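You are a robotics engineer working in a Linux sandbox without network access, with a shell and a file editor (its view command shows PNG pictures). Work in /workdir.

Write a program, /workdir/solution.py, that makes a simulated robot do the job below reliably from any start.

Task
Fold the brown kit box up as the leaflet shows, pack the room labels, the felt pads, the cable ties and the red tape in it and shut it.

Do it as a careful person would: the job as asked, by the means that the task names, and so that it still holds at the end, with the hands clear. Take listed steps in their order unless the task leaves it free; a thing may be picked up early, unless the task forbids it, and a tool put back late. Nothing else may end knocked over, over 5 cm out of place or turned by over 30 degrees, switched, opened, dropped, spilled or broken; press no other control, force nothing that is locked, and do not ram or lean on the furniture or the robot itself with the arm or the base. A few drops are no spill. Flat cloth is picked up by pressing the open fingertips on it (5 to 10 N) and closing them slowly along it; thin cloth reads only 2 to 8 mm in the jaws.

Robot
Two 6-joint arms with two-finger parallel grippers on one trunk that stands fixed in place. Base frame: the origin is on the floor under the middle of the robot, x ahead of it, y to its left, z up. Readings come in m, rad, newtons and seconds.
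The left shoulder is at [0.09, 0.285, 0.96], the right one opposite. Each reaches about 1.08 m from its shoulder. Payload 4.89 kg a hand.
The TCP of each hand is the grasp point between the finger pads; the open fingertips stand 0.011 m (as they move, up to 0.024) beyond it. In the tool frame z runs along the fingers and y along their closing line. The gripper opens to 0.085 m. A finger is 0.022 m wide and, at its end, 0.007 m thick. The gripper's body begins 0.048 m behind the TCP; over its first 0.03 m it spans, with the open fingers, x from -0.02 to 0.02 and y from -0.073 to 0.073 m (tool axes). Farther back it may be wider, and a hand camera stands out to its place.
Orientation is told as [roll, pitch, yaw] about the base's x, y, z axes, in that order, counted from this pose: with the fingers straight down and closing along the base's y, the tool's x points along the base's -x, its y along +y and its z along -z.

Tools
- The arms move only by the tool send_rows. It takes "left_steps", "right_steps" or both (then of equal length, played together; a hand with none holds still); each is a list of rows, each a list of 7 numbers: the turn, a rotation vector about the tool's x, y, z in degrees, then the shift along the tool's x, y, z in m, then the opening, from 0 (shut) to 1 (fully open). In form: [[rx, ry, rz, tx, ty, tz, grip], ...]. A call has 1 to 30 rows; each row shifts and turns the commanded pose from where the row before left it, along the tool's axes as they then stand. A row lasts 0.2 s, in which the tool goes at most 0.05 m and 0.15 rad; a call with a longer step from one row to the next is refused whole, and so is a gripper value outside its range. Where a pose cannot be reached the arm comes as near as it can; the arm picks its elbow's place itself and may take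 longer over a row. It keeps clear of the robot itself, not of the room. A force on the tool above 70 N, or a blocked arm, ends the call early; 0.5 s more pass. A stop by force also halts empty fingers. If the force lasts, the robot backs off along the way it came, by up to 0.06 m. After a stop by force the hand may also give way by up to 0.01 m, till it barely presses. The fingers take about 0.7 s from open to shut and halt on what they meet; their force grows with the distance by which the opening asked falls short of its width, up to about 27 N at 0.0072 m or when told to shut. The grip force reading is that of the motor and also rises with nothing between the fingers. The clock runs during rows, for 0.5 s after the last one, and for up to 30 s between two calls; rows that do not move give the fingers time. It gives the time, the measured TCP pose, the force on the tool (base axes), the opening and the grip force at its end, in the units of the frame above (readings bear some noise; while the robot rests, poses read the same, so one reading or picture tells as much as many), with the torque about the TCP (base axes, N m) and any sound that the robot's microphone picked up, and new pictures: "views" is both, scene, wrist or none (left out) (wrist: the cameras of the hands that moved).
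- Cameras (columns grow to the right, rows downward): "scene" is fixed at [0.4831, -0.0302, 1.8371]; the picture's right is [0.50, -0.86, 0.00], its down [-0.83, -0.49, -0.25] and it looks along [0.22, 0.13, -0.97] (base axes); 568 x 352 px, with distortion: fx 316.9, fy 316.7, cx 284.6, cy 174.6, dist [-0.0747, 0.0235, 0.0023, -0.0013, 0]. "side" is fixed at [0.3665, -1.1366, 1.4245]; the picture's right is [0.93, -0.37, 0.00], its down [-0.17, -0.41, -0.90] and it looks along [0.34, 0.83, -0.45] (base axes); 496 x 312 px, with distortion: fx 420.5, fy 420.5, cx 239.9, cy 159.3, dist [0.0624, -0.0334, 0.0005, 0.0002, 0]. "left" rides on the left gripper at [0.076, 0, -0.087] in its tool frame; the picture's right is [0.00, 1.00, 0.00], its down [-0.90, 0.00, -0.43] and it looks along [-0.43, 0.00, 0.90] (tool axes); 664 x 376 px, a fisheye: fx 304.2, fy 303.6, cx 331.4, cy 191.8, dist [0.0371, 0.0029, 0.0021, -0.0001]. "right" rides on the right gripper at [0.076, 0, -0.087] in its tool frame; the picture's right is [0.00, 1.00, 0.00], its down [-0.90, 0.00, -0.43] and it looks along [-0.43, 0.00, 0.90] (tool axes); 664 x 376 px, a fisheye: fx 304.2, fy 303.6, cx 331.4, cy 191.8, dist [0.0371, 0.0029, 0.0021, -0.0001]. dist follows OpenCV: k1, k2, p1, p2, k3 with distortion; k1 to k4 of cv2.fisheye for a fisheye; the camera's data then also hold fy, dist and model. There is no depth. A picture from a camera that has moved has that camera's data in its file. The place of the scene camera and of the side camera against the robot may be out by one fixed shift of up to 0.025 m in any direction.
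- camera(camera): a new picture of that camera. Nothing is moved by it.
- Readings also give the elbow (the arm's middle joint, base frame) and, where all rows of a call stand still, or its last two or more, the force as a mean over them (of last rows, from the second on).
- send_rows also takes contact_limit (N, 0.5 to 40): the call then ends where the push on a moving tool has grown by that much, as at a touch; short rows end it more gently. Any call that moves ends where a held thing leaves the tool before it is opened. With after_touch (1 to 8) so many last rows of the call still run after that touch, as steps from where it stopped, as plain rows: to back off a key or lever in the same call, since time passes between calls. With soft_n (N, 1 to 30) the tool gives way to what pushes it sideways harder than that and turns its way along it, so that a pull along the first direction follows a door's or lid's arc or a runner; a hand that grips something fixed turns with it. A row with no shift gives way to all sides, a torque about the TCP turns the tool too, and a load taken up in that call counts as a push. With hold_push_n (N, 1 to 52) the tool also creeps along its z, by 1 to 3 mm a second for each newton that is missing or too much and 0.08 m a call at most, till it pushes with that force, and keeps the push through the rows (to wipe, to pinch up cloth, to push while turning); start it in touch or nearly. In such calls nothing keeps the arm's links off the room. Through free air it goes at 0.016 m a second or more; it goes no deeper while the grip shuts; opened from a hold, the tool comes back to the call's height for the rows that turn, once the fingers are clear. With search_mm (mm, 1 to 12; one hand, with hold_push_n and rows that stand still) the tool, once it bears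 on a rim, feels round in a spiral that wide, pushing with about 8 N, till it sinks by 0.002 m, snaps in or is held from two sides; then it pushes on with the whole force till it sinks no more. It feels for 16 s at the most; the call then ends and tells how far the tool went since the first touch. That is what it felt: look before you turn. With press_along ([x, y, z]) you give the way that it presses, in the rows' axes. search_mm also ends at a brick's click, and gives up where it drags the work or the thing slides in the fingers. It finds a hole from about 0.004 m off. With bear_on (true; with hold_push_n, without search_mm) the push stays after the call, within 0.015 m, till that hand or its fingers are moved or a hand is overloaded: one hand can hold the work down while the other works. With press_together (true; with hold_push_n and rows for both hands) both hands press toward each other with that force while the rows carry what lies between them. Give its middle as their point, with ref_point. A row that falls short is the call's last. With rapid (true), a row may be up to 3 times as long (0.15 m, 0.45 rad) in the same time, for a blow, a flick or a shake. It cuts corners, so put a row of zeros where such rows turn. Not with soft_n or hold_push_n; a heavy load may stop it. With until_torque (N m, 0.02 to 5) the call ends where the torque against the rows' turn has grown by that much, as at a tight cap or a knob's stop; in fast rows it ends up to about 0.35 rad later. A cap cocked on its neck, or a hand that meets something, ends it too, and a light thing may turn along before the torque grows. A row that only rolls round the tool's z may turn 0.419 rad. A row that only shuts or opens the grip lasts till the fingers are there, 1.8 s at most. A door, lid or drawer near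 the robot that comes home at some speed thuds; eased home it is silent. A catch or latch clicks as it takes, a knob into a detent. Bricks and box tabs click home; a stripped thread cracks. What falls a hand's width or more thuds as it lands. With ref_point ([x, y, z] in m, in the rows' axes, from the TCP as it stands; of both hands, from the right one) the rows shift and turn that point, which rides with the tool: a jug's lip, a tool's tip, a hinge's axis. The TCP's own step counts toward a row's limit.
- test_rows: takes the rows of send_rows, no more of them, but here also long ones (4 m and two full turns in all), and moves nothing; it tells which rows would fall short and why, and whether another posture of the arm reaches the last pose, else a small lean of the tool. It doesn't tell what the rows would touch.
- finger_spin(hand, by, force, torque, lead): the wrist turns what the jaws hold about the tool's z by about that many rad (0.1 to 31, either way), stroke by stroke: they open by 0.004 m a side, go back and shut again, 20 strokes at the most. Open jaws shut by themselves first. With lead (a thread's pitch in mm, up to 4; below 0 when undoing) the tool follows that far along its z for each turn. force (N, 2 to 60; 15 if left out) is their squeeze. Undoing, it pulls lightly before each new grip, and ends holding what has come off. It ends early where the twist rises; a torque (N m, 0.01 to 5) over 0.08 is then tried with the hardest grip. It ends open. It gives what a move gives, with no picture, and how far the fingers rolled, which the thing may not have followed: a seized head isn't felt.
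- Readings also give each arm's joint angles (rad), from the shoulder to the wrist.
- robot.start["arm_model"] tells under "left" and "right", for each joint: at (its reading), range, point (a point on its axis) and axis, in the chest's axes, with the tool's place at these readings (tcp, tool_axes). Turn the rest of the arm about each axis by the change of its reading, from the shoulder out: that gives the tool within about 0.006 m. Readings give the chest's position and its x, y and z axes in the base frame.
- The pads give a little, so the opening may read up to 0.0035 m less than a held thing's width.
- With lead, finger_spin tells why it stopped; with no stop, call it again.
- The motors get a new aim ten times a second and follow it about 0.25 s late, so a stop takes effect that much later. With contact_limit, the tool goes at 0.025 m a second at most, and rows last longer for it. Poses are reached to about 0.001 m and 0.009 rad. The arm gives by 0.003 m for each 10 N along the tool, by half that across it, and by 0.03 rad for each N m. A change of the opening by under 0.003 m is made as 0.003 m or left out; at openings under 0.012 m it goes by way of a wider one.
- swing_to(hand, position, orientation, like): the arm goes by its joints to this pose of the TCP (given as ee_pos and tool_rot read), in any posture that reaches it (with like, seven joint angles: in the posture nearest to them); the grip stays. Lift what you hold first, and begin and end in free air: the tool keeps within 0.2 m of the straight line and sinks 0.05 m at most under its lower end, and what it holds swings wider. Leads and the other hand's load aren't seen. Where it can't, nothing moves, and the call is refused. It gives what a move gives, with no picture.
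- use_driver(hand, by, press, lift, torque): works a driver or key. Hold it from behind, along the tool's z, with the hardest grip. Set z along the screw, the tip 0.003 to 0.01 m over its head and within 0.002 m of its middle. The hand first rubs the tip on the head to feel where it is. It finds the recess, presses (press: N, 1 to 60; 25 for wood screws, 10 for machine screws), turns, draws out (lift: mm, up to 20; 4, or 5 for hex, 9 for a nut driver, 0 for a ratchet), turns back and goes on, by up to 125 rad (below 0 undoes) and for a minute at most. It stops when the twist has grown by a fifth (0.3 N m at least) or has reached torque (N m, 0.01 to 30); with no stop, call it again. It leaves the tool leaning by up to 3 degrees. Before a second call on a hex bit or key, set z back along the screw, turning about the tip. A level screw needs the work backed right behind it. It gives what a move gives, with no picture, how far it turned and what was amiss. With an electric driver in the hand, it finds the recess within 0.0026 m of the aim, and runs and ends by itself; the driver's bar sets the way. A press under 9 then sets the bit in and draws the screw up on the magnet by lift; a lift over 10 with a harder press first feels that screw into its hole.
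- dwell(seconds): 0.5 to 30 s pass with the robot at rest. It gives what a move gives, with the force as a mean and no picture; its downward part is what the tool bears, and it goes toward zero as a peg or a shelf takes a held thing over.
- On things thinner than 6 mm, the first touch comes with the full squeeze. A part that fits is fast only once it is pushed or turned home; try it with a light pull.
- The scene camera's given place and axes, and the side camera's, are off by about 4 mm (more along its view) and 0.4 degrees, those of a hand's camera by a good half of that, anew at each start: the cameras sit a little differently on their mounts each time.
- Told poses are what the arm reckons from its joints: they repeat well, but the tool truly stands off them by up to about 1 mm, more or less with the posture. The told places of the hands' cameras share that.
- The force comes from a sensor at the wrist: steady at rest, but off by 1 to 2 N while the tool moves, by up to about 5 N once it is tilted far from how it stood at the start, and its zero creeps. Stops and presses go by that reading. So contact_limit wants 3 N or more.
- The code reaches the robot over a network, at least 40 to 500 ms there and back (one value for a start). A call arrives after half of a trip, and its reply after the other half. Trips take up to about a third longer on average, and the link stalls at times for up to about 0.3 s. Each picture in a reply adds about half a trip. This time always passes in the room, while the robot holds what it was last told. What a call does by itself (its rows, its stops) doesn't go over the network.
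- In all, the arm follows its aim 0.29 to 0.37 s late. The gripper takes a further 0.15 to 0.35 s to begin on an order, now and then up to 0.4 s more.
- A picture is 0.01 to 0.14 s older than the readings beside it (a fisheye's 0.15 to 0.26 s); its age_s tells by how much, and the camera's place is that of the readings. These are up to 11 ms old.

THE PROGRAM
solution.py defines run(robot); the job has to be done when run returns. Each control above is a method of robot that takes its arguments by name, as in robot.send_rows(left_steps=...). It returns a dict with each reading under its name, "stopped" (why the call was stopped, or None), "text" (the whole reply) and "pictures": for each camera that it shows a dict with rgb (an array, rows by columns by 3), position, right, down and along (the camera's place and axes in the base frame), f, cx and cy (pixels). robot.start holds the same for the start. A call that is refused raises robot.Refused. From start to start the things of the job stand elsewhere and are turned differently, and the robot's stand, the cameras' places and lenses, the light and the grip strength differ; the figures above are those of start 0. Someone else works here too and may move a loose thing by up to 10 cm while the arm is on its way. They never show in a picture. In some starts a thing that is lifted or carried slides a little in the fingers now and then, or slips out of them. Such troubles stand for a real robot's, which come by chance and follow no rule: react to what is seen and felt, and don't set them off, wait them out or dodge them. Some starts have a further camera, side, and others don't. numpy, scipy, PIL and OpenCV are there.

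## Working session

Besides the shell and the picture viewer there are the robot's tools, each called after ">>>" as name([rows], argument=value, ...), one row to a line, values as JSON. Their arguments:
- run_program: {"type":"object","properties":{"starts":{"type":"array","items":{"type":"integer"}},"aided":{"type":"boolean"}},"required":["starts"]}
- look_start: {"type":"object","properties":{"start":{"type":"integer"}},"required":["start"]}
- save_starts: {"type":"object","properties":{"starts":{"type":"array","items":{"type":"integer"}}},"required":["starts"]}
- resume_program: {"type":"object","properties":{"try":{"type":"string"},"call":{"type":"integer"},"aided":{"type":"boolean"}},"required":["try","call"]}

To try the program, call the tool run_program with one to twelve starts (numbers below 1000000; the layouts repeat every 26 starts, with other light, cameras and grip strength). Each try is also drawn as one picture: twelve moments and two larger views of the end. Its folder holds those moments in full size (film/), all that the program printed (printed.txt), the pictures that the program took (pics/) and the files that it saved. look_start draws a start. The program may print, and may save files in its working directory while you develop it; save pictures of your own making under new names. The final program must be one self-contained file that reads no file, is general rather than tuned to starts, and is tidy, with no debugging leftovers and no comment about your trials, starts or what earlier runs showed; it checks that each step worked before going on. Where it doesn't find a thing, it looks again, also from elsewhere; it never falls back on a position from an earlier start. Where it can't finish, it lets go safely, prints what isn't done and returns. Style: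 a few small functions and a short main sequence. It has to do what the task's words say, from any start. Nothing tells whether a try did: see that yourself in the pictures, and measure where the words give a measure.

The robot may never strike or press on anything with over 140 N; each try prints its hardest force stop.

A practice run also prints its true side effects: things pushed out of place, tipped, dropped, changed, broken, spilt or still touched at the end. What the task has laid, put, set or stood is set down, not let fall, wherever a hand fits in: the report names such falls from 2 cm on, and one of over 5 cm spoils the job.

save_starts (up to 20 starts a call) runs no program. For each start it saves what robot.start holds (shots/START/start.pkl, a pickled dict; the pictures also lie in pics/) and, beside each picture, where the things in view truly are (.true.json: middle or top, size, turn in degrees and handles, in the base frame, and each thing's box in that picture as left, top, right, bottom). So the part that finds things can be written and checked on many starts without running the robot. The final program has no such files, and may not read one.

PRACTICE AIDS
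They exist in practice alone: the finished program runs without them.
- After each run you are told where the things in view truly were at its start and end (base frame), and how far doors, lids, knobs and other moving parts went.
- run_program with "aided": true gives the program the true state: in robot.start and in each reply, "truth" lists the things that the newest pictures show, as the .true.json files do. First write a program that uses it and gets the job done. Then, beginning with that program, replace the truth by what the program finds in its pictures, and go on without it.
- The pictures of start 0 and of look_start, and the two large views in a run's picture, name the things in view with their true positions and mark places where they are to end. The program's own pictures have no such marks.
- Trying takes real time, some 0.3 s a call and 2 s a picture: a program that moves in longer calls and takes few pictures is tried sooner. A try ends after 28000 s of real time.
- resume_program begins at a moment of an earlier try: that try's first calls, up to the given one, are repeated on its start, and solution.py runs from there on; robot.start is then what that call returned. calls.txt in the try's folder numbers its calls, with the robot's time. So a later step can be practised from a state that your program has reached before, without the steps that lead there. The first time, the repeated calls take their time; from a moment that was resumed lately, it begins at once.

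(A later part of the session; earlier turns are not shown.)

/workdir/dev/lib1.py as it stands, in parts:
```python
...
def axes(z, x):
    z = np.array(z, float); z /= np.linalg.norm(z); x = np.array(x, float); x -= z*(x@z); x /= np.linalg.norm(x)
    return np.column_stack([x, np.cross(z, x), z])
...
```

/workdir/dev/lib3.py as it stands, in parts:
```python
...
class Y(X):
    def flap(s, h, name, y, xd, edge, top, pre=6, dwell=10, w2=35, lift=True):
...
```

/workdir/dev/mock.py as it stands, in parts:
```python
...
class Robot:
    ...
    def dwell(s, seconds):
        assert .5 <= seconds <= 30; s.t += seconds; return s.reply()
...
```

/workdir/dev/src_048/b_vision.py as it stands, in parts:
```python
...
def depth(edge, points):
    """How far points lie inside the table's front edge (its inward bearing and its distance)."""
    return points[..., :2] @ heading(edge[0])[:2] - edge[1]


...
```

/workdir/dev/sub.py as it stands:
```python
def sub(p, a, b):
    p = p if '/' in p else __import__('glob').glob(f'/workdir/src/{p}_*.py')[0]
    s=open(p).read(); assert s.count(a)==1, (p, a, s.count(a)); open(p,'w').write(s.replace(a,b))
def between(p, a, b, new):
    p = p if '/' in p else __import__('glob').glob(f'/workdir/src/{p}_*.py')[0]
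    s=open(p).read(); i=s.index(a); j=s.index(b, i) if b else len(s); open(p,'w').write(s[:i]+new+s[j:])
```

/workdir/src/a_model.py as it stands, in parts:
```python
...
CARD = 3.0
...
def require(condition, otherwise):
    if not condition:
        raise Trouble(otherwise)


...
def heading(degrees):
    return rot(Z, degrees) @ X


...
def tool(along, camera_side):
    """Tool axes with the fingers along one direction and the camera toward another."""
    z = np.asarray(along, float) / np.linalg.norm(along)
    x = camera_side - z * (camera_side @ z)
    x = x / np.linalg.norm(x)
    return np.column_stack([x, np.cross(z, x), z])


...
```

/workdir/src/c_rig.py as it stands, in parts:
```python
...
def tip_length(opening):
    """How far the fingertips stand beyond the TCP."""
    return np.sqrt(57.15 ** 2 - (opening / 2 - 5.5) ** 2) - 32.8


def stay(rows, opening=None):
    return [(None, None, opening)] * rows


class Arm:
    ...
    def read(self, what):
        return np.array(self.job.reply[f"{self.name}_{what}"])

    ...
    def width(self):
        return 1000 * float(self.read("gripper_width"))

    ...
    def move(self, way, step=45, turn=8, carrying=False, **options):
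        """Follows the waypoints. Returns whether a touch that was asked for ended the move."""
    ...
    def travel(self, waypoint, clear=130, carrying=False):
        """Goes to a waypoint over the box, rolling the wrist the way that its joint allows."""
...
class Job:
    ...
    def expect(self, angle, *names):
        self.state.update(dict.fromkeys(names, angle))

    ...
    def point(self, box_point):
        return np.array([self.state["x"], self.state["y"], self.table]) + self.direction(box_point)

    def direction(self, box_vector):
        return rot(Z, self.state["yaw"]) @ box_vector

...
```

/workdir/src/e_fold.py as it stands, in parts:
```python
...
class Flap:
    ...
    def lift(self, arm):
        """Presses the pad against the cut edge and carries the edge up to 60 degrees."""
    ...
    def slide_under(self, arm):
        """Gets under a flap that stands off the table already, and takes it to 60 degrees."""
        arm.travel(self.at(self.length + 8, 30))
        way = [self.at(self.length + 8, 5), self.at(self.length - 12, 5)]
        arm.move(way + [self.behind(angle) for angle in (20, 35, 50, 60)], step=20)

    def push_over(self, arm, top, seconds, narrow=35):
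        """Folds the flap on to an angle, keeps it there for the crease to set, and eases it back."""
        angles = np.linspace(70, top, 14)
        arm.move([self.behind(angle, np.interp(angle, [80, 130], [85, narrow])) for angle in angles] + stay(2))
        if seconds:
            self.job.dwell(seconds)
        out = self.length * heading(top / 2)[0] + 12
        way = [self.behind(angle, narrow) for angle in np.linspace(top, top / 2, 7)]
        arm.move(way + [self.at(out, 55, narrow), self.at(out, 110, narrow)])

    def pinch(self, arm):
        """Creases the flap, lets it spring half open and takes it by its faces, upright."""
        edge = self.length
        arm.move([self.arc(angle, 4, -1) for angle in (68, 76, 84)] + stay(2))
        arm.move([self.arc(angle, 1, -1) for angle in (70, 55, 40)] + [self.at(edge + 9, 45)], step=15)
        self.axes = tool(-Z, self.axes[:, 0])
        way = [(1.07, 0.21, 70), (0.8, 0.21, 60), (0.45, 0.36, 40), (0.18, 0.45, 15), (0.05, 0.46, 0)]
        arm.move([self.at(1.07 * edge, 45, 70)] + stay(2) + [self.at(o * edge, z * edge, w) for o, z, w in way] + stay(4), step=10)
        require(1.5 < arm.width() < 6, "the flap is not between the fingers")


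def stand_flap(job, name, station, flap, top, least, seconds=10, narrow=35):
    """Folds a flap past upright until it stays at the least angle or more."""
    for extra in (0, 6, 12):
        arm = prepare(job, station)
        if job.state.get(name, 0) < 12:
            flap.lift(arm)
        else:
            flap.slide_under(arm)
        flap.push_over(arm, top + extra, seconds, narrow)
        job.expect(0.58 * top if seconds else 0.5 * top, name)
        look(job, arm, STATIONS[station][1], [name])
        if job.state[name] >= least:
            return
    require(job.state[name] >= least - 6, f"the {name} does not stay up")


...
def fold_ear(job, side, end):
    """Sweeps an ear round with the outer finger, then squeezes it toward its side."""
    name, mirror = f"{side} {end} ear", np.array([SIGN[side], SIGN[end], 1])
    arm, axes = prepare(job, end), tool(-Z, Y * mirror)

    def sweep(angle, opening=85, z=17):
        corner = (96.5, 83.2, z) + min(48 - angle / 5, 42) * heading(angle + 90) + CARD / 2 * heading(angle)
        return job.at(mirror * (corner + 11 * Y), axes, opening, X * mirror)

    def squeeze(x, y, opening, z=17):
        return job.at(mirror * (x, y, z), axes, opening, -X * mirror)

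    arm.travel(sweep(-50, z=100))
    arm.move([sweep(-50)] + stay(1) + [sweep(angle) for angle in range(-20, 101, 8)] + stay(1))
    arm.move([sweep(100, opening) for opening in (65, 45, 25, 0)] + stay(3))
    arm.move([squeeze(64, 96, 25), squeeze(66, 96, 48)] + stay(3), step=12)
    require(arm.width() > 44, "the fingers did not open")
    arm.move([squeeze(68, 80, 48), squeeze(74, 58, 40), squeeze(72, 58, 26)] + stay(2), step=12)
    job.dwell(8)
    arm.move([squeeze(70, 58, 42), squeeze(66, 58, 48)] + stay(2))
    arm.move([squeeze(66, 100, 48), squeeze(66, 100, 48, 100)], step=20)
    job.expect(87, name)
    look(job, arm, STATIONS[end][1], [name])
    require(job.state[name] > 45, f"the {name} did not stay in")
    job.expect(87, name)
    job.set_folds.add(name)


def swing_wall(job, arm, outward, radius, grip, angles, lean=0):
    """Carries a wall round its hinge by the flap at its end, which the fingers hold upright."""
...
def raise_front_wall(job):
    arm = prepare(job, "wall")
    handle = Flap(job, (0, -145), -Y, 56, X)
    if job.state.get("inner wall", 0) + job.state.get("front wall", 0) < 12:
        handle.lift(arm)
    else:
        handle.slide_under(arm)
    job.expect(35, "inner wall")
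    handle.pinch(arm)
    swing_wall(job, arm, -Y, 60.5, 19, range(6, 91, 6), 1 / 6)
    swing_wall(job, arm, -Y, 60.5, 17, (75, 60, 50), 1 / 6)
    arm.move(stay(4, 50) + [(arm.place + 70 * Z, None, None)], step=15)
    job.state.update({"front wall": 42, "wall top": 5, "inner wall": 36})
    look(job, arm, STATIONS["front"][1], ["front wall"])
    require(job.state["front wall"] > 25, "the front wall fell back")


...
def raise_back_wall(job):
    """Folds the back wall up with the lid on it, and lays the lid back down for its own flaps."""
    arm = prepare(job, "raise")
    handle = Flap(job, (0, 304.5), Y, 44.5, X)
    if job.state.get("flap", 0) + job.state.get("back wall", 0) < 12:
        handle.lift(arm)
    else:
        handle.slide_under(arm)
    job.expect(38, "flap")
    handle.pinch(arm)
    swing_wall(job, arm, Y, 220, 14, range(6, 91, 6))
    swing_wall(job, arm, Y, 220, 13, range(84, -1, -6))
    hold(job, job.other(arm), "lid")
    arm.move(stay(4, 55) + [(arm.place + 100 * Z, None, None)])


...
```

```bash
cd /workdir; cat > /tmp/e1.py <<'EOF'
exec(open('/workdir/dev/sub.py').read())
between('e', '    arm.move([sweep(100, opening)', '''    job.expect(87, name)
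    look''', '''    arm.move([sweep(100, opening) for opening in (65, 45, 25, 0)] + stay(2) + [squeeze(62, 101, 0)] + stay(1))
    arm.move([squeeze(64, 101, 28), squeeze(66, 101, 56)] + stay(3), step=12)
    require(arm.width() > 52, "the fingers did not open")
    arm.move([squeeze(66, 84, 56), squeeze(74, 58, 44), squeeze(72, 58, 26)] + stay(2), step=12)
    job.dwell(8)
    arm.move([squeeze(70, 58, 42), squeeze(66, 58, 54)] + stay(2))
    arm.move([squeeze(66, 104, 54), squeeze(62, 104, 54, 100)], step=20)
''')
sub('e', '''

def stand_flap(''', '''
    def take_in_the_air(self, arm):
        """Takes a flap that hangs over the table's edge by its faces, and turns it upright."""
        def holding(angle, opening=0, back=0):
            out, up, _ = heading(angle)
            along = out * self.outward + up * Z
            tcp = self.foot + (1 + back) * self.outward + CARD * Z + (21 + tip_length(0)) * along
            return self.job.point(tcp), self.job.direction(tool(-along, self.axes[:, 0])), opening

        arm.travel(holding(25, 85, 50))
        arm.move([holding(25, 85)] + stay(2) + stay(6, 0), step=15)
        require(1.5 < arm.width() < 6, "the flap is not between the fingers")
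        arm.move([holding(angle) for angle in range(30, 91, 5)] + stay(2))


def stand_flap(''')
between('e', '''    if job.state.get("inner wall", 0) + job.state''', '    swing_wall(job, arm, -Y, 60.5, 19', '''    if depth(job.edge, job.point((0, -145, 0))) < -60:
        handle.take_in_the_air(arm)
    else:
        handle.take(arm, "inner wall", "front wall")
''')
between('e', '''    if job.state.get("flap", 0) + job.state''', '    swing_wall(job, arm, Y, 220, 14', '''    handle.take(arm, "flap", "back wall")
''')
sub('e', '''    def pinch(self, arm):
        """Creases the flap, lets it spring half open and takes it by its faces, upright."""
        edge = self.length
''', '''    def take(self, arm, name, wall):
        """Creases the flap at a wall's end, lets it spring half open and takes it by its faces, upright."""
        edge = self.length
        self.pick_up(arm, name, wall)
        self.job.expect(36, name)
''')
sub('e', '''    def push_over(''', '''    def pick_up(self, arm, *folds):
        if sum(self.job.state.get(name, 0) for name in folds) < 12:
            self.lift(arm)
        else:
            self.slide_under(arm)

    def push_over(''')
sub('e', '''        if job.state.get(name, 0) < 12:
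            flap.lift(arm)
        else:
            flap.slide_under(arm)
''', '''        flap.pick_up(arm, name)
''')
EOF
python3 /tmp/e1.py; dev/mk; (GAPS=1 python3 dev/mock.py 3 > /tmp/m3.txt 2>&1 &) ; python3 dev/mock.py 0; sleep 20; cat /tmp/m3.txt
```

```text
The box is folded, packed and shut.
mock done: t=816 calls=258 pics=46
The box is folded, packed and shut.
mock done: t=954 calls=322 pics=55
gap (120, 'fingers', 'fingers', -30) move:472<dbg_move:1362<push_over:825<stand_flap:863
gap (120, 'fingers', 'fingers', -30) move:472<dbg_move:1362<push_over:830<stand_flap:863
gap (93, 'w2', 'upper', 129) move:472<dbg_move:1362<travel:515<fold_ear:911
gap (108, 'w2', 'upper', 68) move:472<dbg_move:1362<fold_ear:912<wrapped:1383
gap (131, 'w1', 'upper', 40) move:472<dbg_move:1362<fold_ear:913<wrapped:1383
gap (110, 'w1', 'upper', 35) move:472<dbg_move:1362<fold_ear:914<wrapped:1383
gap (111, 'w1', 'upper', 35) move:472<dbg_move:1362<fold_ear:916<wrapped:1383
gap (119, 'w1', 'upper', 36) move:472<dbg_move:1362<fold_ear:918<wrapped:1383
gap (93, 'w2', 'upper', 119) move:472<dbg_move:1362<fold_ear:919<wrapped:1383
gap (90, 'w2', 'upper', 129) move:472<dbg_move:1362<travel:515<look:634
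gap (111, 'hand', 'w1', 217) move:472<dbg_move:1362<travel:515<hold:707
gap (120, 'w2', 'fingers', -26) move:472<dbg_move:1362<swing_wall:934<raise_back_wall:1004
gap (138, 'fingers', 'fingers', 124) move:472<dbg_move:1362<press_lid:1116<shut_lid:1145
gap (135, 'fingers', 'fingers', 88) move:472<dbg_move:1362<press_lid:1118<shut_lid:1145
gap (133, 'fingers', 'fingers', 60) move:472<dbg_move:1362<press_lid:1120<shut_lid:1145
gap (133, 'fingers', 'fingers', 77) move:472<dbg_move:1362<press_lid:1124<shut_lid:1145
```

```bash
cd /workdir && ls && wc -l src/*.py && cat dev/mk && ls runs | tail -5
```

```text
dev
pics
runs
shots
solution.py
src
start0
view
  147 src/a_model.py
  244 src/b_vision.py
  193 src/c_rig.py
  112 src/d_find.py
  322 src/e_fold.py
  256 src/f_pack.py
   52 src/g_main.py
 1326 total
#!/bin/bash
cd /workdir; cat src/[a-z]_*.py dev/hook.py "$@" > solution.py; python3 -c "import ast;ast.parse(open('solution.py').read())"
051_start24
051_start3
052_start3
053_start24
053_start3
```

```bash
cd /workdir && cat src/a_model.py src/c_rig.py
```

```text
"""Folds the brown kit box as its leaflet shows, packs the four goods and shuts it.

Lengths are in mm, angles in degrees. The box frame has its origin under the middle
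of the base, x toward the right side, y toward the lid and z up.
"""
import re
from collections import namedtuple

import cv2
import numpy as np
from scipy.optimize import least_squares, minimize
from scipy.spatial.transform import Rotation

X, Y, Z = np.eye(3)
HANDS = ("left", "right")
TABLE_HEIGHT = 740.0  # a first guess: the pictures and a touch correct it
CARD = 3.0
OVER_LID = 300  # the height at which a hand passes over the open lid
SIGN = {"right": 1, "left": -1, "back": 1, "front": -1}
GOODS = {  # size, hue, range of hue, least chroma
    "felt pads": ((55, 45, 20), 217, 11, 0.1),
    "red tape": ((54, 54, 19), 2, 10, 0.25),
    "room labels": ((70, 45, 18), 45, 9, 0.4),
    "cable ties": ((80, 30, 18), 135, 30, 0.06),
}
STATIONS = {  # the hand that works there, and the y over which it looks at the box
    "first": ("right", 145), "back": ("right", 145), "front": ("left", -155), "wall": ("left", -155),
    "raise": ("right", 215), "lid": ("right", 310), "open": ("right", 310),
}

# How the work is shared out, by how the robot stands to the table:
#   parks     the bearing of each hand's resting place from its shoulder
#   handle    the side that is folded first and by which the box is moved
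#   packer    the hand that reaches the goods
#   sideways  the box's farthest place along the table's edge, and its least gap to the goods
#   slant     how far the left hand leans to reach the lid
#   holds     for each station, where the other hand presses and how it leans; with a
#             distance, the box lies that far from the left shoulder and points away from it
Stance = namedtuple("Stance", "parks handle packer sideways slant holds")
Hold = namedtuple("Hold", "spot lean distance", defaults=[None] * 3)
SQUARE = Stance({"left": -3, "right": 3}, "right", "left", (-40, 290), 0, {
    "first": Hold((0, -55), (0, 0.42)), "back": Hold((0, -55), (0, 0.42)),
    "front": Hold((0, 45), (0, -0.42)), "wall": Hold((0, 45), (0, -0.42)),
    "raise": Hold((0, 15), (0, 0.3)), "lid": Hold((0, 175), (0, 0.55)), "open": Hold(),
})
ASKEW = Stance({"left": -55, "right": -85}, "left", "right", (35, 190), 22, {
    "first": Hold((50, -55), (-0.55, 0.7)), "back": Hold((0, -25), (0, 0.6), 955),
    "front": Hold((0, 55), (0, -0.5), 955), "wall": Hold((0, 55), (0, -0.5), 905),
    "raise": Hold((0, 55), (0, 0.3), 888), "lid": Hold((0, 160), (0, 0.95), 888), "open": Hold(),
})


class Trouble(Exception):
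    """A step did not go as it should."""


def require(condition, otherwise):
    if not condition:
        raise Trouble(otherwise)


# ---------------------------------------------------------------- geometry

def rot(axis, degrees):
    x, y, z = np.asarray(axis, float) / np.linalg.norm(axis)
    k, a = np.array([[0, -z, y], [z, 0, -x], [-y, x, 0]]), np.radians(degrees)
    return np.eye(3) + np.sin(a) * k + (1 - np.cos(a)) * k @ k


def heading(degrees):
    return rot(Z, degrees) @ X


def bearing(vector):
    return np.degrees(np.arctan2(vector[1], vector[0]))


def wrap(degrees, period=360):
    return (degrees + period / 2) % period - period / 2


def tool(along, camera_side):
    """Tool axes with the fingers along one direction and the camera toward another."""
    z = np.asarray(along, float) / np.linalg.norm(along)
    x = camera_side - z * (camera_side @ z)
    x = x / np.linalg.norm(x)
    return np.column_stack([x, np.cross(z, x), z])


DOWN = tool(-Z, X)


def panel(parent, hinge, outward, outline):
    faces = [(x, y, z) for z in (0, CARD) for x, y in outline]
    return parent, np.array([*hinge, CARD / 2]), np.asarray(outward, float), np.array(faces)


def strip(y0, half0, y1, half1):
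    return [(-half0, y0), (half0, y0), (half1, y1), (-half1, y1)]


def blank():
    """Each panel's parent, hinge, outward direction and corners on the flat blank."""
    panels = {
        "base": panel(None, (0, 0), X, strip(-86.5, 96.5, 86.5, 96.5)),
        "front wall": panel("base", (0, -86.5), -Y, strip(-86.5, 98, -141.5, 98)),
        "wall top": panel("front wall", (0, -141.5), -Y, strip(-141.5, 94, -148.3, 94)),
        "inner wall": panel("wall top", (0, -148.3), -Y, strip(-148.3, 94, -201, 90)),
        "back wall": panel("base", (0, 86.5), Y, strip(86.5, 98, 141.5, 98)),
        "lid": panel("back wall", (0, 141.5), Y, strip(141.5, 92, 304.5, 92)),
        "flap": panel("lid", (0, 304.5), Y, strip(304.5, 86.5, 349, 75.5)),
    }
    ear = [(99, 83.2), (149.3, 83.2), (149.3, 124), (139, 142.5), (99, 142.5)]
    wing = [(92, 145.5), (104, 151), (119.5, 165), (130, 181), (138.5, 203), (138.5, 278.5), (92, 297)]
    tab = [(36, -201), (68, -201), (66, -204), (38, -204)]
    for side in ("right", "left"):
        sx = SIGN[side]
        wall = [(sx * x, y) for x, y in [(96.5, -83.2), (151, -83.2), (151, 83.2), (96.5, 83.2)]]
        panels[f"{side} side"] = panel("base", (sx * 96.5, 0), sx * X, wall)
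        panels[f"{side} wing"] = panel("lid", (sx * 92, 0), sx * X, [(sx * x, y) for x, y in wing])
        panels[f"{side} tab"] = panel("inner wall", (0, -201), -Y, [(sx * x, y) for x, y in tab])
        for end in ("front", "back"):
            sy = SIGN[end]
            outline = [(sx * x, sy * y) for x, y in ear]
            panels[f"{side} {end} ear"] = panel(f"{side} side", (0, sy * 83.2), sy * Y, outline)
    return panels


PANELS = blank()


def box_frame(state):
    return rot(Z, state["yaw"]), np.array([state["x"], state["y"], state["z"]])


def box_solids(state):
    """The corners of every panel in the base frame, for the box's place and fold angles."""
    frames, solids = {None: box_frame(state)}, []
    for name, (parent, hinge, outward, corners) in PANELS.items():
        axes, origin = frames[parent]
        if state.get(name):
            fold = rot((outward[1], -outward[0], 0), state[name])
            axes, origin = axes @ fold, origin + axes @ (hinge - fold @ hinge)
        frames[name] = axes, origin
        solids.append(corners @ axes.T + origin)
    return solids


# ---------------------------------------------------------------- moving

def tip_length(opening):
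    """How far the fingertips stand beyond the TCP."""
    return np.sqrt(57.15 ** 2 - (opening / 2 - 5.5) ** 2) - 32.8


def stay(rows, opening=None):
    return [(None, None, opening)] * rows


class Arm:
    """One arm. A waypoint is (TCP, tool axes, opening); None leaves a part as it is."""

    def __init__(self, job, name):
        self.job, self.name = job, name
        self.shoulder = 1000 * (np.array(job.reply["chest position"]) + job.reply["arm_model"][name]["point"][0])
        self.opening = min(self.width(), 85)
        self.pressing = self.unloaded = None
        self.sync()

    def read(self, what):
        return np.array(self.job.reply[f"{self.name}_{what}"])

    def force(self):
        return self.read("force")

    def width(self):
        return 1000 * float(self.read("gripper_width"))

    def pose(self):
        return 1000 * self.read("ee_pos"), Rotation.from_euler("xyz", self.read("tool_rot")).as_matrix() @ rot(Y, 180)

    def sync(self):
        self.place, self.axes = self.pose()

    def distance(self, place):
        return np.linalg.norm((place - self.shoulder)[:2])

    def spare_reach(self, place, axes):
        wrist = place - 242 * axes[:, 2] - self.shoulder
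        flat = np.sqrt(max(wrist[0] ** 2 + wrist[1] ** 2 - 134 ** 2, 0))
        slant = np.arctan2(axes[:, 2] @ heading(bearing(wrist)), -axes[2, 2])
        return 817 - np.hypot(flat - 100 * np.cos(slant), wrist[2] - 100 * np.sin(slant))

    def blobs(self):
        """Balls that cover the hand as a camera sees it."""
        place, axes = self.pose()
        half = self.width() / 2
        balls = [(0, 0, -60, 30), (0, 0, -100, 48), (80, 0, -98, 32), (0, 0, -160, 52), (0, 0, -242, 70)]
        for side in (1, -1):
            balls += [(0, side * y, z, r) for y, z, r in ((half + 4, 12, 13), (half + 6, -8, 14), (half + 12, -28, 19), (45, -58, 24))]
        return [(place + axes @ ball[:3], ball[3]) for ball in balls]

    def divide(self, way, step, turn):
        place, axes, opening, stops = self.place, self.axes, self.opening, []
        for goal, goal_axes, goal_opening in way:
            shift = np.zeros(3) if goal is None else goal - place
            spin = np.zeros(3) if goal_axes is None else Rotation.from_matrix(axes.T @ goal_axes).as_rotvec()
            opening = opening if goal_opening is None else goal_opening
            count = int(np.ceil(max(np.linalg.norm(shift) / step, np.degrees(np.linalg.norm(spin)) / turn, 1e-3)))
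            for _ in range(count):
                place, axes = place + shift / count, axes @ Rotation.from_rotvec(spin / count).as_matrix()
                stops.append((place, axes, opening))
        return stops

    @staticmethod
    def row(start, goal):
        spin = Rotation.from_matrix(start[1].T @ goal[1]).as_rotvec(degrees=True)
        shift = start[1].T @ (goal[0] - start[0]) / 1000
        return [float(value) for value in (*spin, *shift, goal[2] / 85)]

    def move(self, way, step=45, turn=8, carrying=False, **options):
        """Follows the waypoints. Returns whether a touch that was asked for ended the move."""
        stops = self.divide(way, step, turn)
        self.job.looked = None
        while stops:
            part, stops = stops[:29], stops[29:]
            rows = [self.row(*pair) for pair in zip([(self.place, self.axes), *part], part)]
            self.job.hear(self.job.robot.send_rows(**{f"{self.name}_steps": rows}, views="none", **options))
            self.place, self.axes, self.opening = part[-1]
            stopped = self.job.reply["stopped"]
            if not stopped and "out of reach" not in self.job.reply["text"]:
                continue
            self.sync()
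            if stopped and "as much as was asked" in stopped:
                return True
            if not stopped or carrying or "held thing left" not in stopped:
                raise Trouble(stopped or f"the {self.name} hand can't reach")
            self.job.other(self).bear_down()
            done = re.search(r"row (\d+)", stopped)
            stops = self.divide(part[int(done[1]) - 1 if done else -1:], step, turn) + stops
        return False

    def bear_down(self):
        """Brings a hold up to its force; any stop of either hand slackens it."""
        if self.pressing is None:
            return
        self.sync()
        for _ in range(3):
            change = (self.force() - self.unloaded - 38 * Z) * (0.25, 0.25, 0.45)
            if np.linalg.norm(change) > 1:
                self.move([(self.place + change / 2, None, None), (self.place + change, None, None)] + stay(2))
        require(self.force()[2] - self.unloaded[2] > 25, "the hold is too light")

    def twist(self, place, axes):
        """The wrist's roll at a pose; it can't pass 180 degrees."""
        untilt = Rotation.align_vectors([-Z], [axes[:, 2]])[0]
        return wrap(bearing(untilt.apply(axes[:, 0])) - bearing(self.shoulder - place))

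    def travel(self, waypoint, clear=130, carrying=False):
        """Goes to a waypoint over the box, rolling the wrist the way that its joint allows."""
        place, axes, opening = waypoint
        self.leave()
        start = self.place + Z * max(self.job.table + clear - self.place[2], 0)
        goal = place + Z * max(self.job.table + clear - place[2], 0)
        way = [(start, None, None)]
        first, last = self.twist(start, self.axes), self.twist(goal, axes)
        if abs(last - first) > 120:
            middle = (start + goal) / 2
            side = heading(bearing(self.shoulder - middle) + (first + last) / 2)
            way.append((middle, tool(self.axes[:, 2] + axes[:, 2], side), opening))
        self.move(way + [(goal, axes, opening), waypoint] + stay(4), carrying=carrying)
        self.sync()

    def back_out(self, distance=120):
        self.pressing = None
        self.move([(self.place - distance * self.axes[:, 2], None, None)] + stay(3))
        self.sync()

    def leave(self):
        """Ends a hold."""
        if self.pressing is not None:
            self.pressing = None
            self.move([(self.place + 30 * Z, None, None), (self.place + 130 * Z, None, None)] + stay(3))
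            self.sync()


class Job:
    """The robot, and what is known of the table and the box."""

    def __init__(self, robot):
        self.robot, self.reply, self.heard = robot, robot.start, ""
        self.left, self.right = Arm(self, "left"), Arm(self, "right")
        self.fixed_cameras = [name for name in ("scene", "side") if name in robot.start["pictures"]]
        self.table = TABLE_HEIGHT
        self.state = {"x": 650.0, "y": 0.0, "z": TABLE_HEIGHT, "yaw": 0.0}
        self.stance = self.edge = self.looked = self.last_view = None
        self.goods, self.tints, self.set_folds, self.lifted = {}, {}, set(), set()

    def hear(self, reply):
        self.reply = {**self.reply, **reply}
        self.heard += "".join(re.findall(r"heard.*", reply["text"]))

    def dwell(self, seconds):
        self.hear(self.robot.dwell(seconds=seconds))

    def expect(self, angle, *names):
        self.state.update(dict.fromkeys(names, angle))

    def follow(self, arm, box_direction):
        """Takes the box to be where the wall between the fingers has drawn the hand."""
        direction = self.direction(box_direction)
        shift = direction * (direction @ (arm.pose()[0] - arm.place))
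        self.state.update(x=self.state["x"] + shift[0], y=self.state["y"] + shift[1])

    def other(self, arm):
        return self.right if arm is self.left else self.left

    def packer(self):
        return getattr(self, self.stance.packer)

    def point(self, box_point):
        return np.array([self.state["x"], self.state["y"], self.table]) + self.direction(box_point)

    def direction(self, box_vector):
        return rot(Z, self.state["yaw"]) @ box_vector

    def at(self, tip, axes, opening=0, pad=None):
        """The waypoint that puts the fingertips, or the one toward pad, at a box-frame point."""
        side = 0 if pad is None else np.sign(axes[:, 1] @ pad)
        tcp = np.asarray(tip, float) - axes @ (0, side * opening / 2, tip_length(opening))
        return self.point(tcp), self.direction(axes), opening

    def view(self, camera, centre, half=420):
        self.hear(self.robot.camera(camera=camera))
        blobs = self.left.blobs() + self.right.blobs()
        centre = (*centre[:2], self.state["z"])
        self.last_view = View(camera, self.reply["pictures"][camera], centre, half, blobs, self.edge, self.tints.get(camera))
        self.tints.setdefault(camera, self.last_view.tint)
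        return self.last_view
```

```bash
cd /workdir && cat src/e_fold.py
```

```text
# ---------------------------------------------------------------- holding and placing

def hold(job, arm, station):
    """Presses the card on the table with shut fingers that lean away from the work."""
    spot, lean, _ = job.stance.holds[station]
    camera = 180 if np.hypot(*lean) < 0.7 else 50
    leans = [rot(Z, turn) @ (*lean, 0) for turn in (0, 15, -15, 30, -30, 45, -45)]
    options = [tool(lean - Z, rot(Z, camera) @ lean) for lean in leans]
    axes = max(options, key=lambda axes: min(arm.spare_reach(*job.at((*spot, 130), axes)[:2]), 25))
    arm.travel(job.at((*spot, 130), axes))
    arm.move([job.at((*spot, 17), axes)] + stay(3))
    arm.unloaded = arm.force()
    require(arm.move([job.at((*spot, -7), axes)], step=3, contact_limit=4), "nothing to hold on to")
    arm.pressing = job.point((*spot, 0))
    arm.bear_down()


def home(job, station):
    """The box's working place and yaw: near the edge, where both hands reach, and clear of the goods."""
    inward, along = heading(job.edge[0]), heading(job.edge[0] + 90)
    goods = [good["place"] @ along for good in job.goods.values() if good]
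    farthest, gap = job.stance.sideways
    sideways = min([farthest] + [place - gap for place in goods if place > 150])
    distance = job.stance.holds[station].distance
    if not distance:
        return inward * min(735, job.edge[1] + 114) + along * sideways, job.edge[0] + 180
    sideways -= job.left.shoulder @ along
    ray = along * sideways + inward * np.sqrt(distance ** 2 - sideways ** 2)
    return job.left.shoulder + ray, bearing(ray) - 90


def is_placed(job, station):
    place, yaw = home(job, station)
    slack = 10 if job.stance.holds[station].distance else 16
    return np.linalg.norm((job.point((0, 0, 0)) - place)[:2]) < slack and abs(wrap(job.state["yaw"] - yaw)) < 5


def carry_box(job, arm, place, yaw):
    """Takes the box by a standing side and slides it to a new place. It makes wide turns away from the goods."""
    def on_side(x, z, opening=0):
        return job.at((SIGN[job.stance.handle] * x, 0, z), tool(-Z, Y), opening)

    arm.travel(on_side(104, 110, 70))
    arm.move([on_side(104, 25, 70), on_side(96.5, 18, 40)] + stay(2))
    arm.move([on_side(96.5, 14)] + stay(5))
    require(1.5 < arm.width() < 6, "the side is not between the fingers")
    detour = heading(job.edge[0] - 90) * (90 if abs(wrap(yaw - job.state["yaw"])) > 40 else 0)
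    job.state.update(x=place[0], y=place[1], yaw=yaw)
    goal = on_side(96.5, 15)
    arm.move([(goal[0] + detour, *goal[1:]), goal] + stay(1), step=10, turn=2.3)
    arm.move([on_side(100, 20, 60)] + stay(3) + [on_side(100, 110, 60)])


def drag_blank(job, arm, shift):
    """Draws the flat blank along under two fingertips."""
    axes = tool(-Z, Y)
    arm.travel(job.at((30, 60, 14), axes, 85))
    require(arm.move([job.at((30, 60, -8), axes, 85)], step=3, contact_limit=4), "the blank was not felt")
    start = arm.place - 2 * Z
    arm.move([(start, None, None), (start + shift, None, None)] + stay(1), step=10)
    arm.back_out()


def prepare(job, station):
    """Has the box in its place, held by one hand and freshly seen. Returns the other hand."""
    name, y = STATIONS[station]
    arm, spot = getattr(job, name), job.stance.holds[station].spot
    holder = job.other(arm)
    for _ in range(5):
        look(job, arm, y)
        if station != "first" and not is_placed(job, station):
            park(job, job.left)
            carry_box(job, job.right, *home(job, station))
        elif spot and (holder.pressing is None or np.linalg.norm(holder.pressing - job.point((*spot, 0))) > 15):
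            hold(job, holder, station)
        else:
            return arm
    raise Trouble("the box won't stay in its place")


# ---------------------------------------------------------------- folding

class Flap:
    """Waypoints for the outer one of two open fingers at a flap of the flat blank."""

    def __init__(self, job, foot, outward, length, camera_side):
        self.job, self.foot, self.outward, self.length = job, np.array([*foot, 0]), outward, length
        self.axes = tool(-Z - 0.05 * outward, camera_side)

    def at(self, out, z, opening=85):
        return self.job.at(self.foot + out * self.outward + z * Z, self.axes, opening, self.outward)

    def arc(self, angle, short, dz=0, opening=85):
        """On the circle that the flap sweeps, so much short of its edge."""
        out, up, _ = (self.length - short) * heading(angle)
        return self.at(out, CARD / 2 + up + dz, opening)

    def behind(self, angle, opening=85):
        """On the flap's outer face."""
        out, up, _ = (self.length - 9.5) * heading(angle) + CARD / 2 * heading(angle - 90)
        return self.at(out, CARD / 2 + up, opening)

    def lift(self, arm):
        """Presses the pad against the cut edge and carries the edge up to 60 degrees."""
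        edge = self.length
        arm.travel(self.at(edge + 8, 12))
        zero = arm.force()
        way = [self.at(edge + 7, 4)] + [self.at(edge + out, -3) for out in (6, 3, -1.5, -6)] + stay(3)
        way += [self.at(edge - 6, 3), self.at(edge - 6, 10)] + [self.arc(angle, 6, -2) for angle in range(18, 61, 6)]
        arm.move(way + stay(2))
        require(np.linalg.norm(arm.force() - zero) > 3, "the edge did not come up")

    def slide_under(self, arm):
        """Gets under a flap that stands off the table already, and takes it to 60 degrees."""
        arm.travel(self.at(self.length + 8, 30))
        way = [self.at(self.length + 8, 5), self.at(self.length - 12, 5)]
        arm.move(way + [self.behind(angle) for angle in (20, 35, 50, 60)], step=20)

    def pick_up(self, arm, *folds):
        if sum(self.job.state.get(name, 0) for name in folds) < 12:
            self.lift(arm)
        else:
            self.slide_under(arm)

    def push_over(self, arm, top, seconds, narrow=35):
        """Folds the flap on to an angle, keeps it there for the crease to set, and eases it back."""
        angles = np.linspace(70, top, 14)
        arm.move([self.behind(angle, np.interp(angle, [80, 130], [85, narrow])) for angle in angles] + stay(2))
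        if seconds:
            self.job.dwell(seconds)
        out = self.length * heading(top / 2)[0] + 12
        way = [self.behind(angle, narrow) for angle in np.linspace(top, top / 2, 7)]
        arm.move(way + [self.at(out, 55, narrow), self.at(out, 110, narrow)])

    def take(self, arm, name, wall):
        """Creases the flap at a wall's end, lets it spring half open and takes it by its faces, upright."""
        edge = self.length
        self.pick_up(arm, name, wall)
        self.job.expect(36, name)
        arm.move([self.arc(angle, 4, -1) for angle in (68, 76, 84)] + stay(2))
        arm.move([self.arc(angle, 1, -1) for angle in (70, 55, 40)] + [self.at(edge + 9, 45)], step=15)
        self.axes = tool(-Z, self.axes[:, 0])
        way = [(1.07, 0.21, 70), (0.8, 0.21, 60), (0.45, 0.36, 40), (0.18, 0.45, 15), (0.05, 0.46, 0)]
        arm.move([self.at(1.07 * edge, 45, 70)] + stay(2) + [self.at(o * edge, z * edge, w) for o, z, w in way] + stay(4), step=10)
        require(1.5 < arm.width() < 6, "the flap is not between the fingers")

    def take_in_the_air(self, arm):
        """Takes a flap that hangs over the table's edge by its faces, and turns it upright."""
        def holding(angle, opening=0, back=0):
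            out, up, _ = heading(angle)
            along = out * self.outward + up * Z
            tcp = self.foot + (1 + back) * self.outward + CARD * Z + (21 + tip_length(0)) * along
            return self.job.point(tcp), self.job.direction(tool(-along, self.axes[:, 0])), opening

        arm.travel(holding(25, 85, 50))
        arm.move([holding(25, 85)] + stay(2) + stay(6, 0), step=15)
        require(1.5 < arm.width() < 6, "the flap is not between the fingers")
        arm.move([holding(angle) for angle in range(30, 91, 5)] + stay(2))


def stand_flap(job, name, station, flap, top, least, seconds=10, narrow=35):
    """Folds a flap past upright until it stays at the least angle or more."""
    for extra in (0, 6, 12):
        arm = prepare(job, station)
        flap.pick_up(arm, name)
        flap.push_over(arm, top + extra, seconds, narrow)
        job.expect(0.58 * top if seconds else 0.5 * top, name)
        look(job, arm, STATIONS[station][1], [name])
        if job.state[name] >= least:
            return
    require(job.state[name] >= least - 6, f"the {name} does not stay up")


def way_into_reach(job):
    """The shift that brings the blank into reach, and its first side off the table's edge, where no finger gets at it."""
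    if job.stance is ASKEW:
        spot = job.point((*ASKEW.holds["first"].spot, 0))
        return heading(bearing(job.left.shoulder - spot)) * max(job.left.distance(spot) - 1025, 0)
    distance = depth(job.edge, job.point((0, 0, 0))) + job.edge[1]
    inside = depth(job.edge, job.point((151, 50, 0)))
    return -heading(job.edge[0]) * (distance - 810 if distance > 850 else (inside + 30) * (abs(inside) < 15))


def draw_near(job):
    for _ in range(5):
        look(job, job.right, STATIONS["first"][1])
        shift = way_into_reach(job)
        if job.state.get(f"{job.stance.handle} side", 0) > 12 or np.linalg.norm(shift) < 14:
            return
        park(job, job.left)
        drag_blank(job, job.right, shift / 0.66)


def fold_side(job, side):
    first = side == job.stance.handle
    if first:
        draw_near(job)
    flap = Flap(job, (SIGN[side] * 96.5, 50), SIGN[side] * X, 54.5, Y)
    stand_flap(job, f"{side} side", "first" if first else "back", flap, 155, 83)


def fold_ear(job, side, end):
    """Sweeps an ear round with the outer finger, then squeezes it toward its side."""
    name, mirror = f"{side} {end} ear", np.array([SIGN[side], SIGN[end], 1])
    arm, axes = prepare(job, end), tool(-Z, Y * mirror)

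    def sweep(angle, opening=85, z=17):
        corner = (96.5, 83.2, z) + min(48 - angle / 5, 42) * heading(angle + 90) + CARD / 2 * heading(angle)
        return job.at(mirror * (corner + 11 * Y), axes, opening, X * mirror)

    def squeeze(x, y, opening, z=17):
        return job.at(mirror * (x, y, z), axes, opening, -X * mirror)

    arm.travel(sweep(-50, z=100))
    arm.move([sweep(-50)] + stay(1) + [sweep(angle) for angle in range(-20, 101, 8)] + stay(1))
    arm.move([sweep(100, opening) for opening in (65, 45, 25, 0)] + stay(2) + [squeeze(62, 101, 0)] + stay(1))
    arm.move([squeeze(64, 101, 28), squeeze(66, 101, 56)] + stay(3), step=12)
    require(arm.width() > 52, "the fingers did not open")
    arm.move([squeeze(66, 84, 56), squeeze(74, 58, 44), squeeze(72, 58, 26)] + stay(2), step=12)
    job.dwell(8)
    arm.move([squeeze(70, 58, 42), squeeze(66, 58, 54)] + stay(2))
    arm.move([squeeze(66, 104, 54), squeeze(62, 104, 54, 100)], step=20)
    job.expect(87, name)
    look(job, arm, STATIONS[end][1], [name])
    require(job.state[name] > 45, f"the {name} did not stay in")
    job.expect(87, name)
    job.set_folds.add(name)


def swing_wall(job, arm, outward, radius, grip, angles, lean=0):
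    """Carries a wall round its hinge by the flap at its end, which the fingers hold upright."""
    way = []
    for angle in angles:
        axes = rot(np.cross(outward, Z), lean * angle) @ DOWN
        out, up, _ = radius * heading(angle)
        way.append(job.at((86.5 + out) * outward + (CARD / 2 + up) * Z - grip * axes[:, 2], axes))
    arm.move(way + stay(2))
    require(arm.width() > 1.5, "the flap has slipped from the fingers")


def raise_front_wall(job):
    arm = prepare(job, "wall")
    handle = Flap(job, (0, -145), -Y, 56, X)
    if depth(job.edge, job.point((0, -145, 0))) < -60:
        handle.take_in_the_air(arm)
    else:
        handle.take(arm, "inner wall", "front wall")
    swing_wall(job, arm, -Y, 60.5, 19, range(6, 91, 6), 1 / 6)
    swing_wall(job, arm, -Y, 60.5, 17, (75, 60, 50), 1 / 6)
    arm.move(stay(4, 50) + [(arm.place + 70 * Z, None, None)], step=15)
    job.state.update({"front wall": 42, "wall top": 5, "inner wall": 36})
    look(job, arm, STATIONS["front"][1], ["front wall"])
    require(job.state["front wall"] > 25, "the front wall fell back")


def roll_front_wall(job):
    """Rolls the inner wall over the ears: one fingertip leads it round, the other backs the wall."""
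    arm = prepare(job, "front")

    def fingertips(inner, outer):
        span = np.subtract(inner, outer)
        return job.at((0, *inner), rot(X, bearing(span)) @ DOWN, np.linalg.norm(span), Y)

    inner = [(-125, 82), (-95, 85), (-70, 80), (-49, 68), (-47, 58), (-50, 41), (-55, 34), (-62, 29), (-70, 25), (-78, 24), (-83, 24)]
    outer = [(-175, 40), (-145, 38), (-115, 37), (-89, 39), (-88, 41), (-88, 38), (-88, 34), (-88, 29), (-88, 25), (-88, 24), (-83, 24)]
    arm.travel(fingertips((-165, 76), (-212, 37)))
    for pair in zip(inner, outer):
        arm.move([fingertips(*pair)] + stay(2), step=8)
    arm.move(stay(2))
    require(7 < arm.width() < 13, "the inner wall is not down")
    seat_tabs(job, arm)
    job.expect(90, "front wall", "wall top", "inner wall")
    look(job, arm, STATIONS["front"][1], ["front wall"])
    require(job.state["front wall"] > 80, "the tabs are not in their slots")
    job.set_folds |= {"front wall", "wall top", "inner wall", "right side", "left side"}
    job.expect(90, *job.set_folds)


def seat_tabs(job, arm):
    """Presses the rolled wall down with the knuckles, while the pads keep the tabs over their slots."""
    def astride(z, opening, lean=46):
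        side = SIGN[job.stance.handle]
        return job.at((-10 * side, -83, z), rot(Y, lean * side) @ DOWN, opening)

    job.heard = ""
    job.follow(arm, Y)
    arm.move(stay(5, 14) + [astride(27, 14, 20), astride(30, 14), astride(16, 14)] + stay(2))
    arm.move([astride(16, 8.8)] + stay(4))
    for z in np.arange(10, -20, -2.5):
        job.follow(arm, Y)
        arm.move([astride(z, 8.8)] + stay(3))
        push = arm.force()[2]
        if push > 30 and job.heard.count("click") < 2:
            arm.move(stay(4, 0) + stay(5, 8.8))
        if push > 50:
            break
    job.dwell(8)
    arm.move([astride(12, 8.8)] + stay(2) + [astride(15, 14)] + stay(4))
    arm.move([astride(30, 14), astride(30, 30)] + stay(3) + [astride(30, 30, 0), astride(130, 30, 0)])


def raise_back_wall(job):
    """Folds the back wall up with the lid on it, and lays the lid back down for its own flaps."""
    arm = prepare(job, "raise")
    handle = Flap(job, (0, 304.5), Y, 44.5, X)
    handle.take(arm, "flap", "back wall")
    swing_wall(job, arm, Y, 220, 14, range(6, 91, 6))
    swing_wall(job, arm, Y, 220, 13, range(84, -1, -6))
    hold(job, job.other(arm), "lid")
    arm.move(stay(4, 55) + [(arm.place + 100 * Z, None, None)])


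def fold_wing(job, side):
    flap = Flap(job, (SIGN[side] * 92, 262), SIGN[side] * X, 47, Y if job.stance is SQUARE else -Y)
    stand_flap(job, f"{side} wing", "lid", flap, 157, 85)


def fold_flap(job):
    """The flap keeps some of its spring: that is what holds the lid shut."""
    stand_flap(job, "flap", "lid", Flap(job, (0, 304.5), Y, 44.5, X), 105, 40, seconds=0, narrow=60)
```

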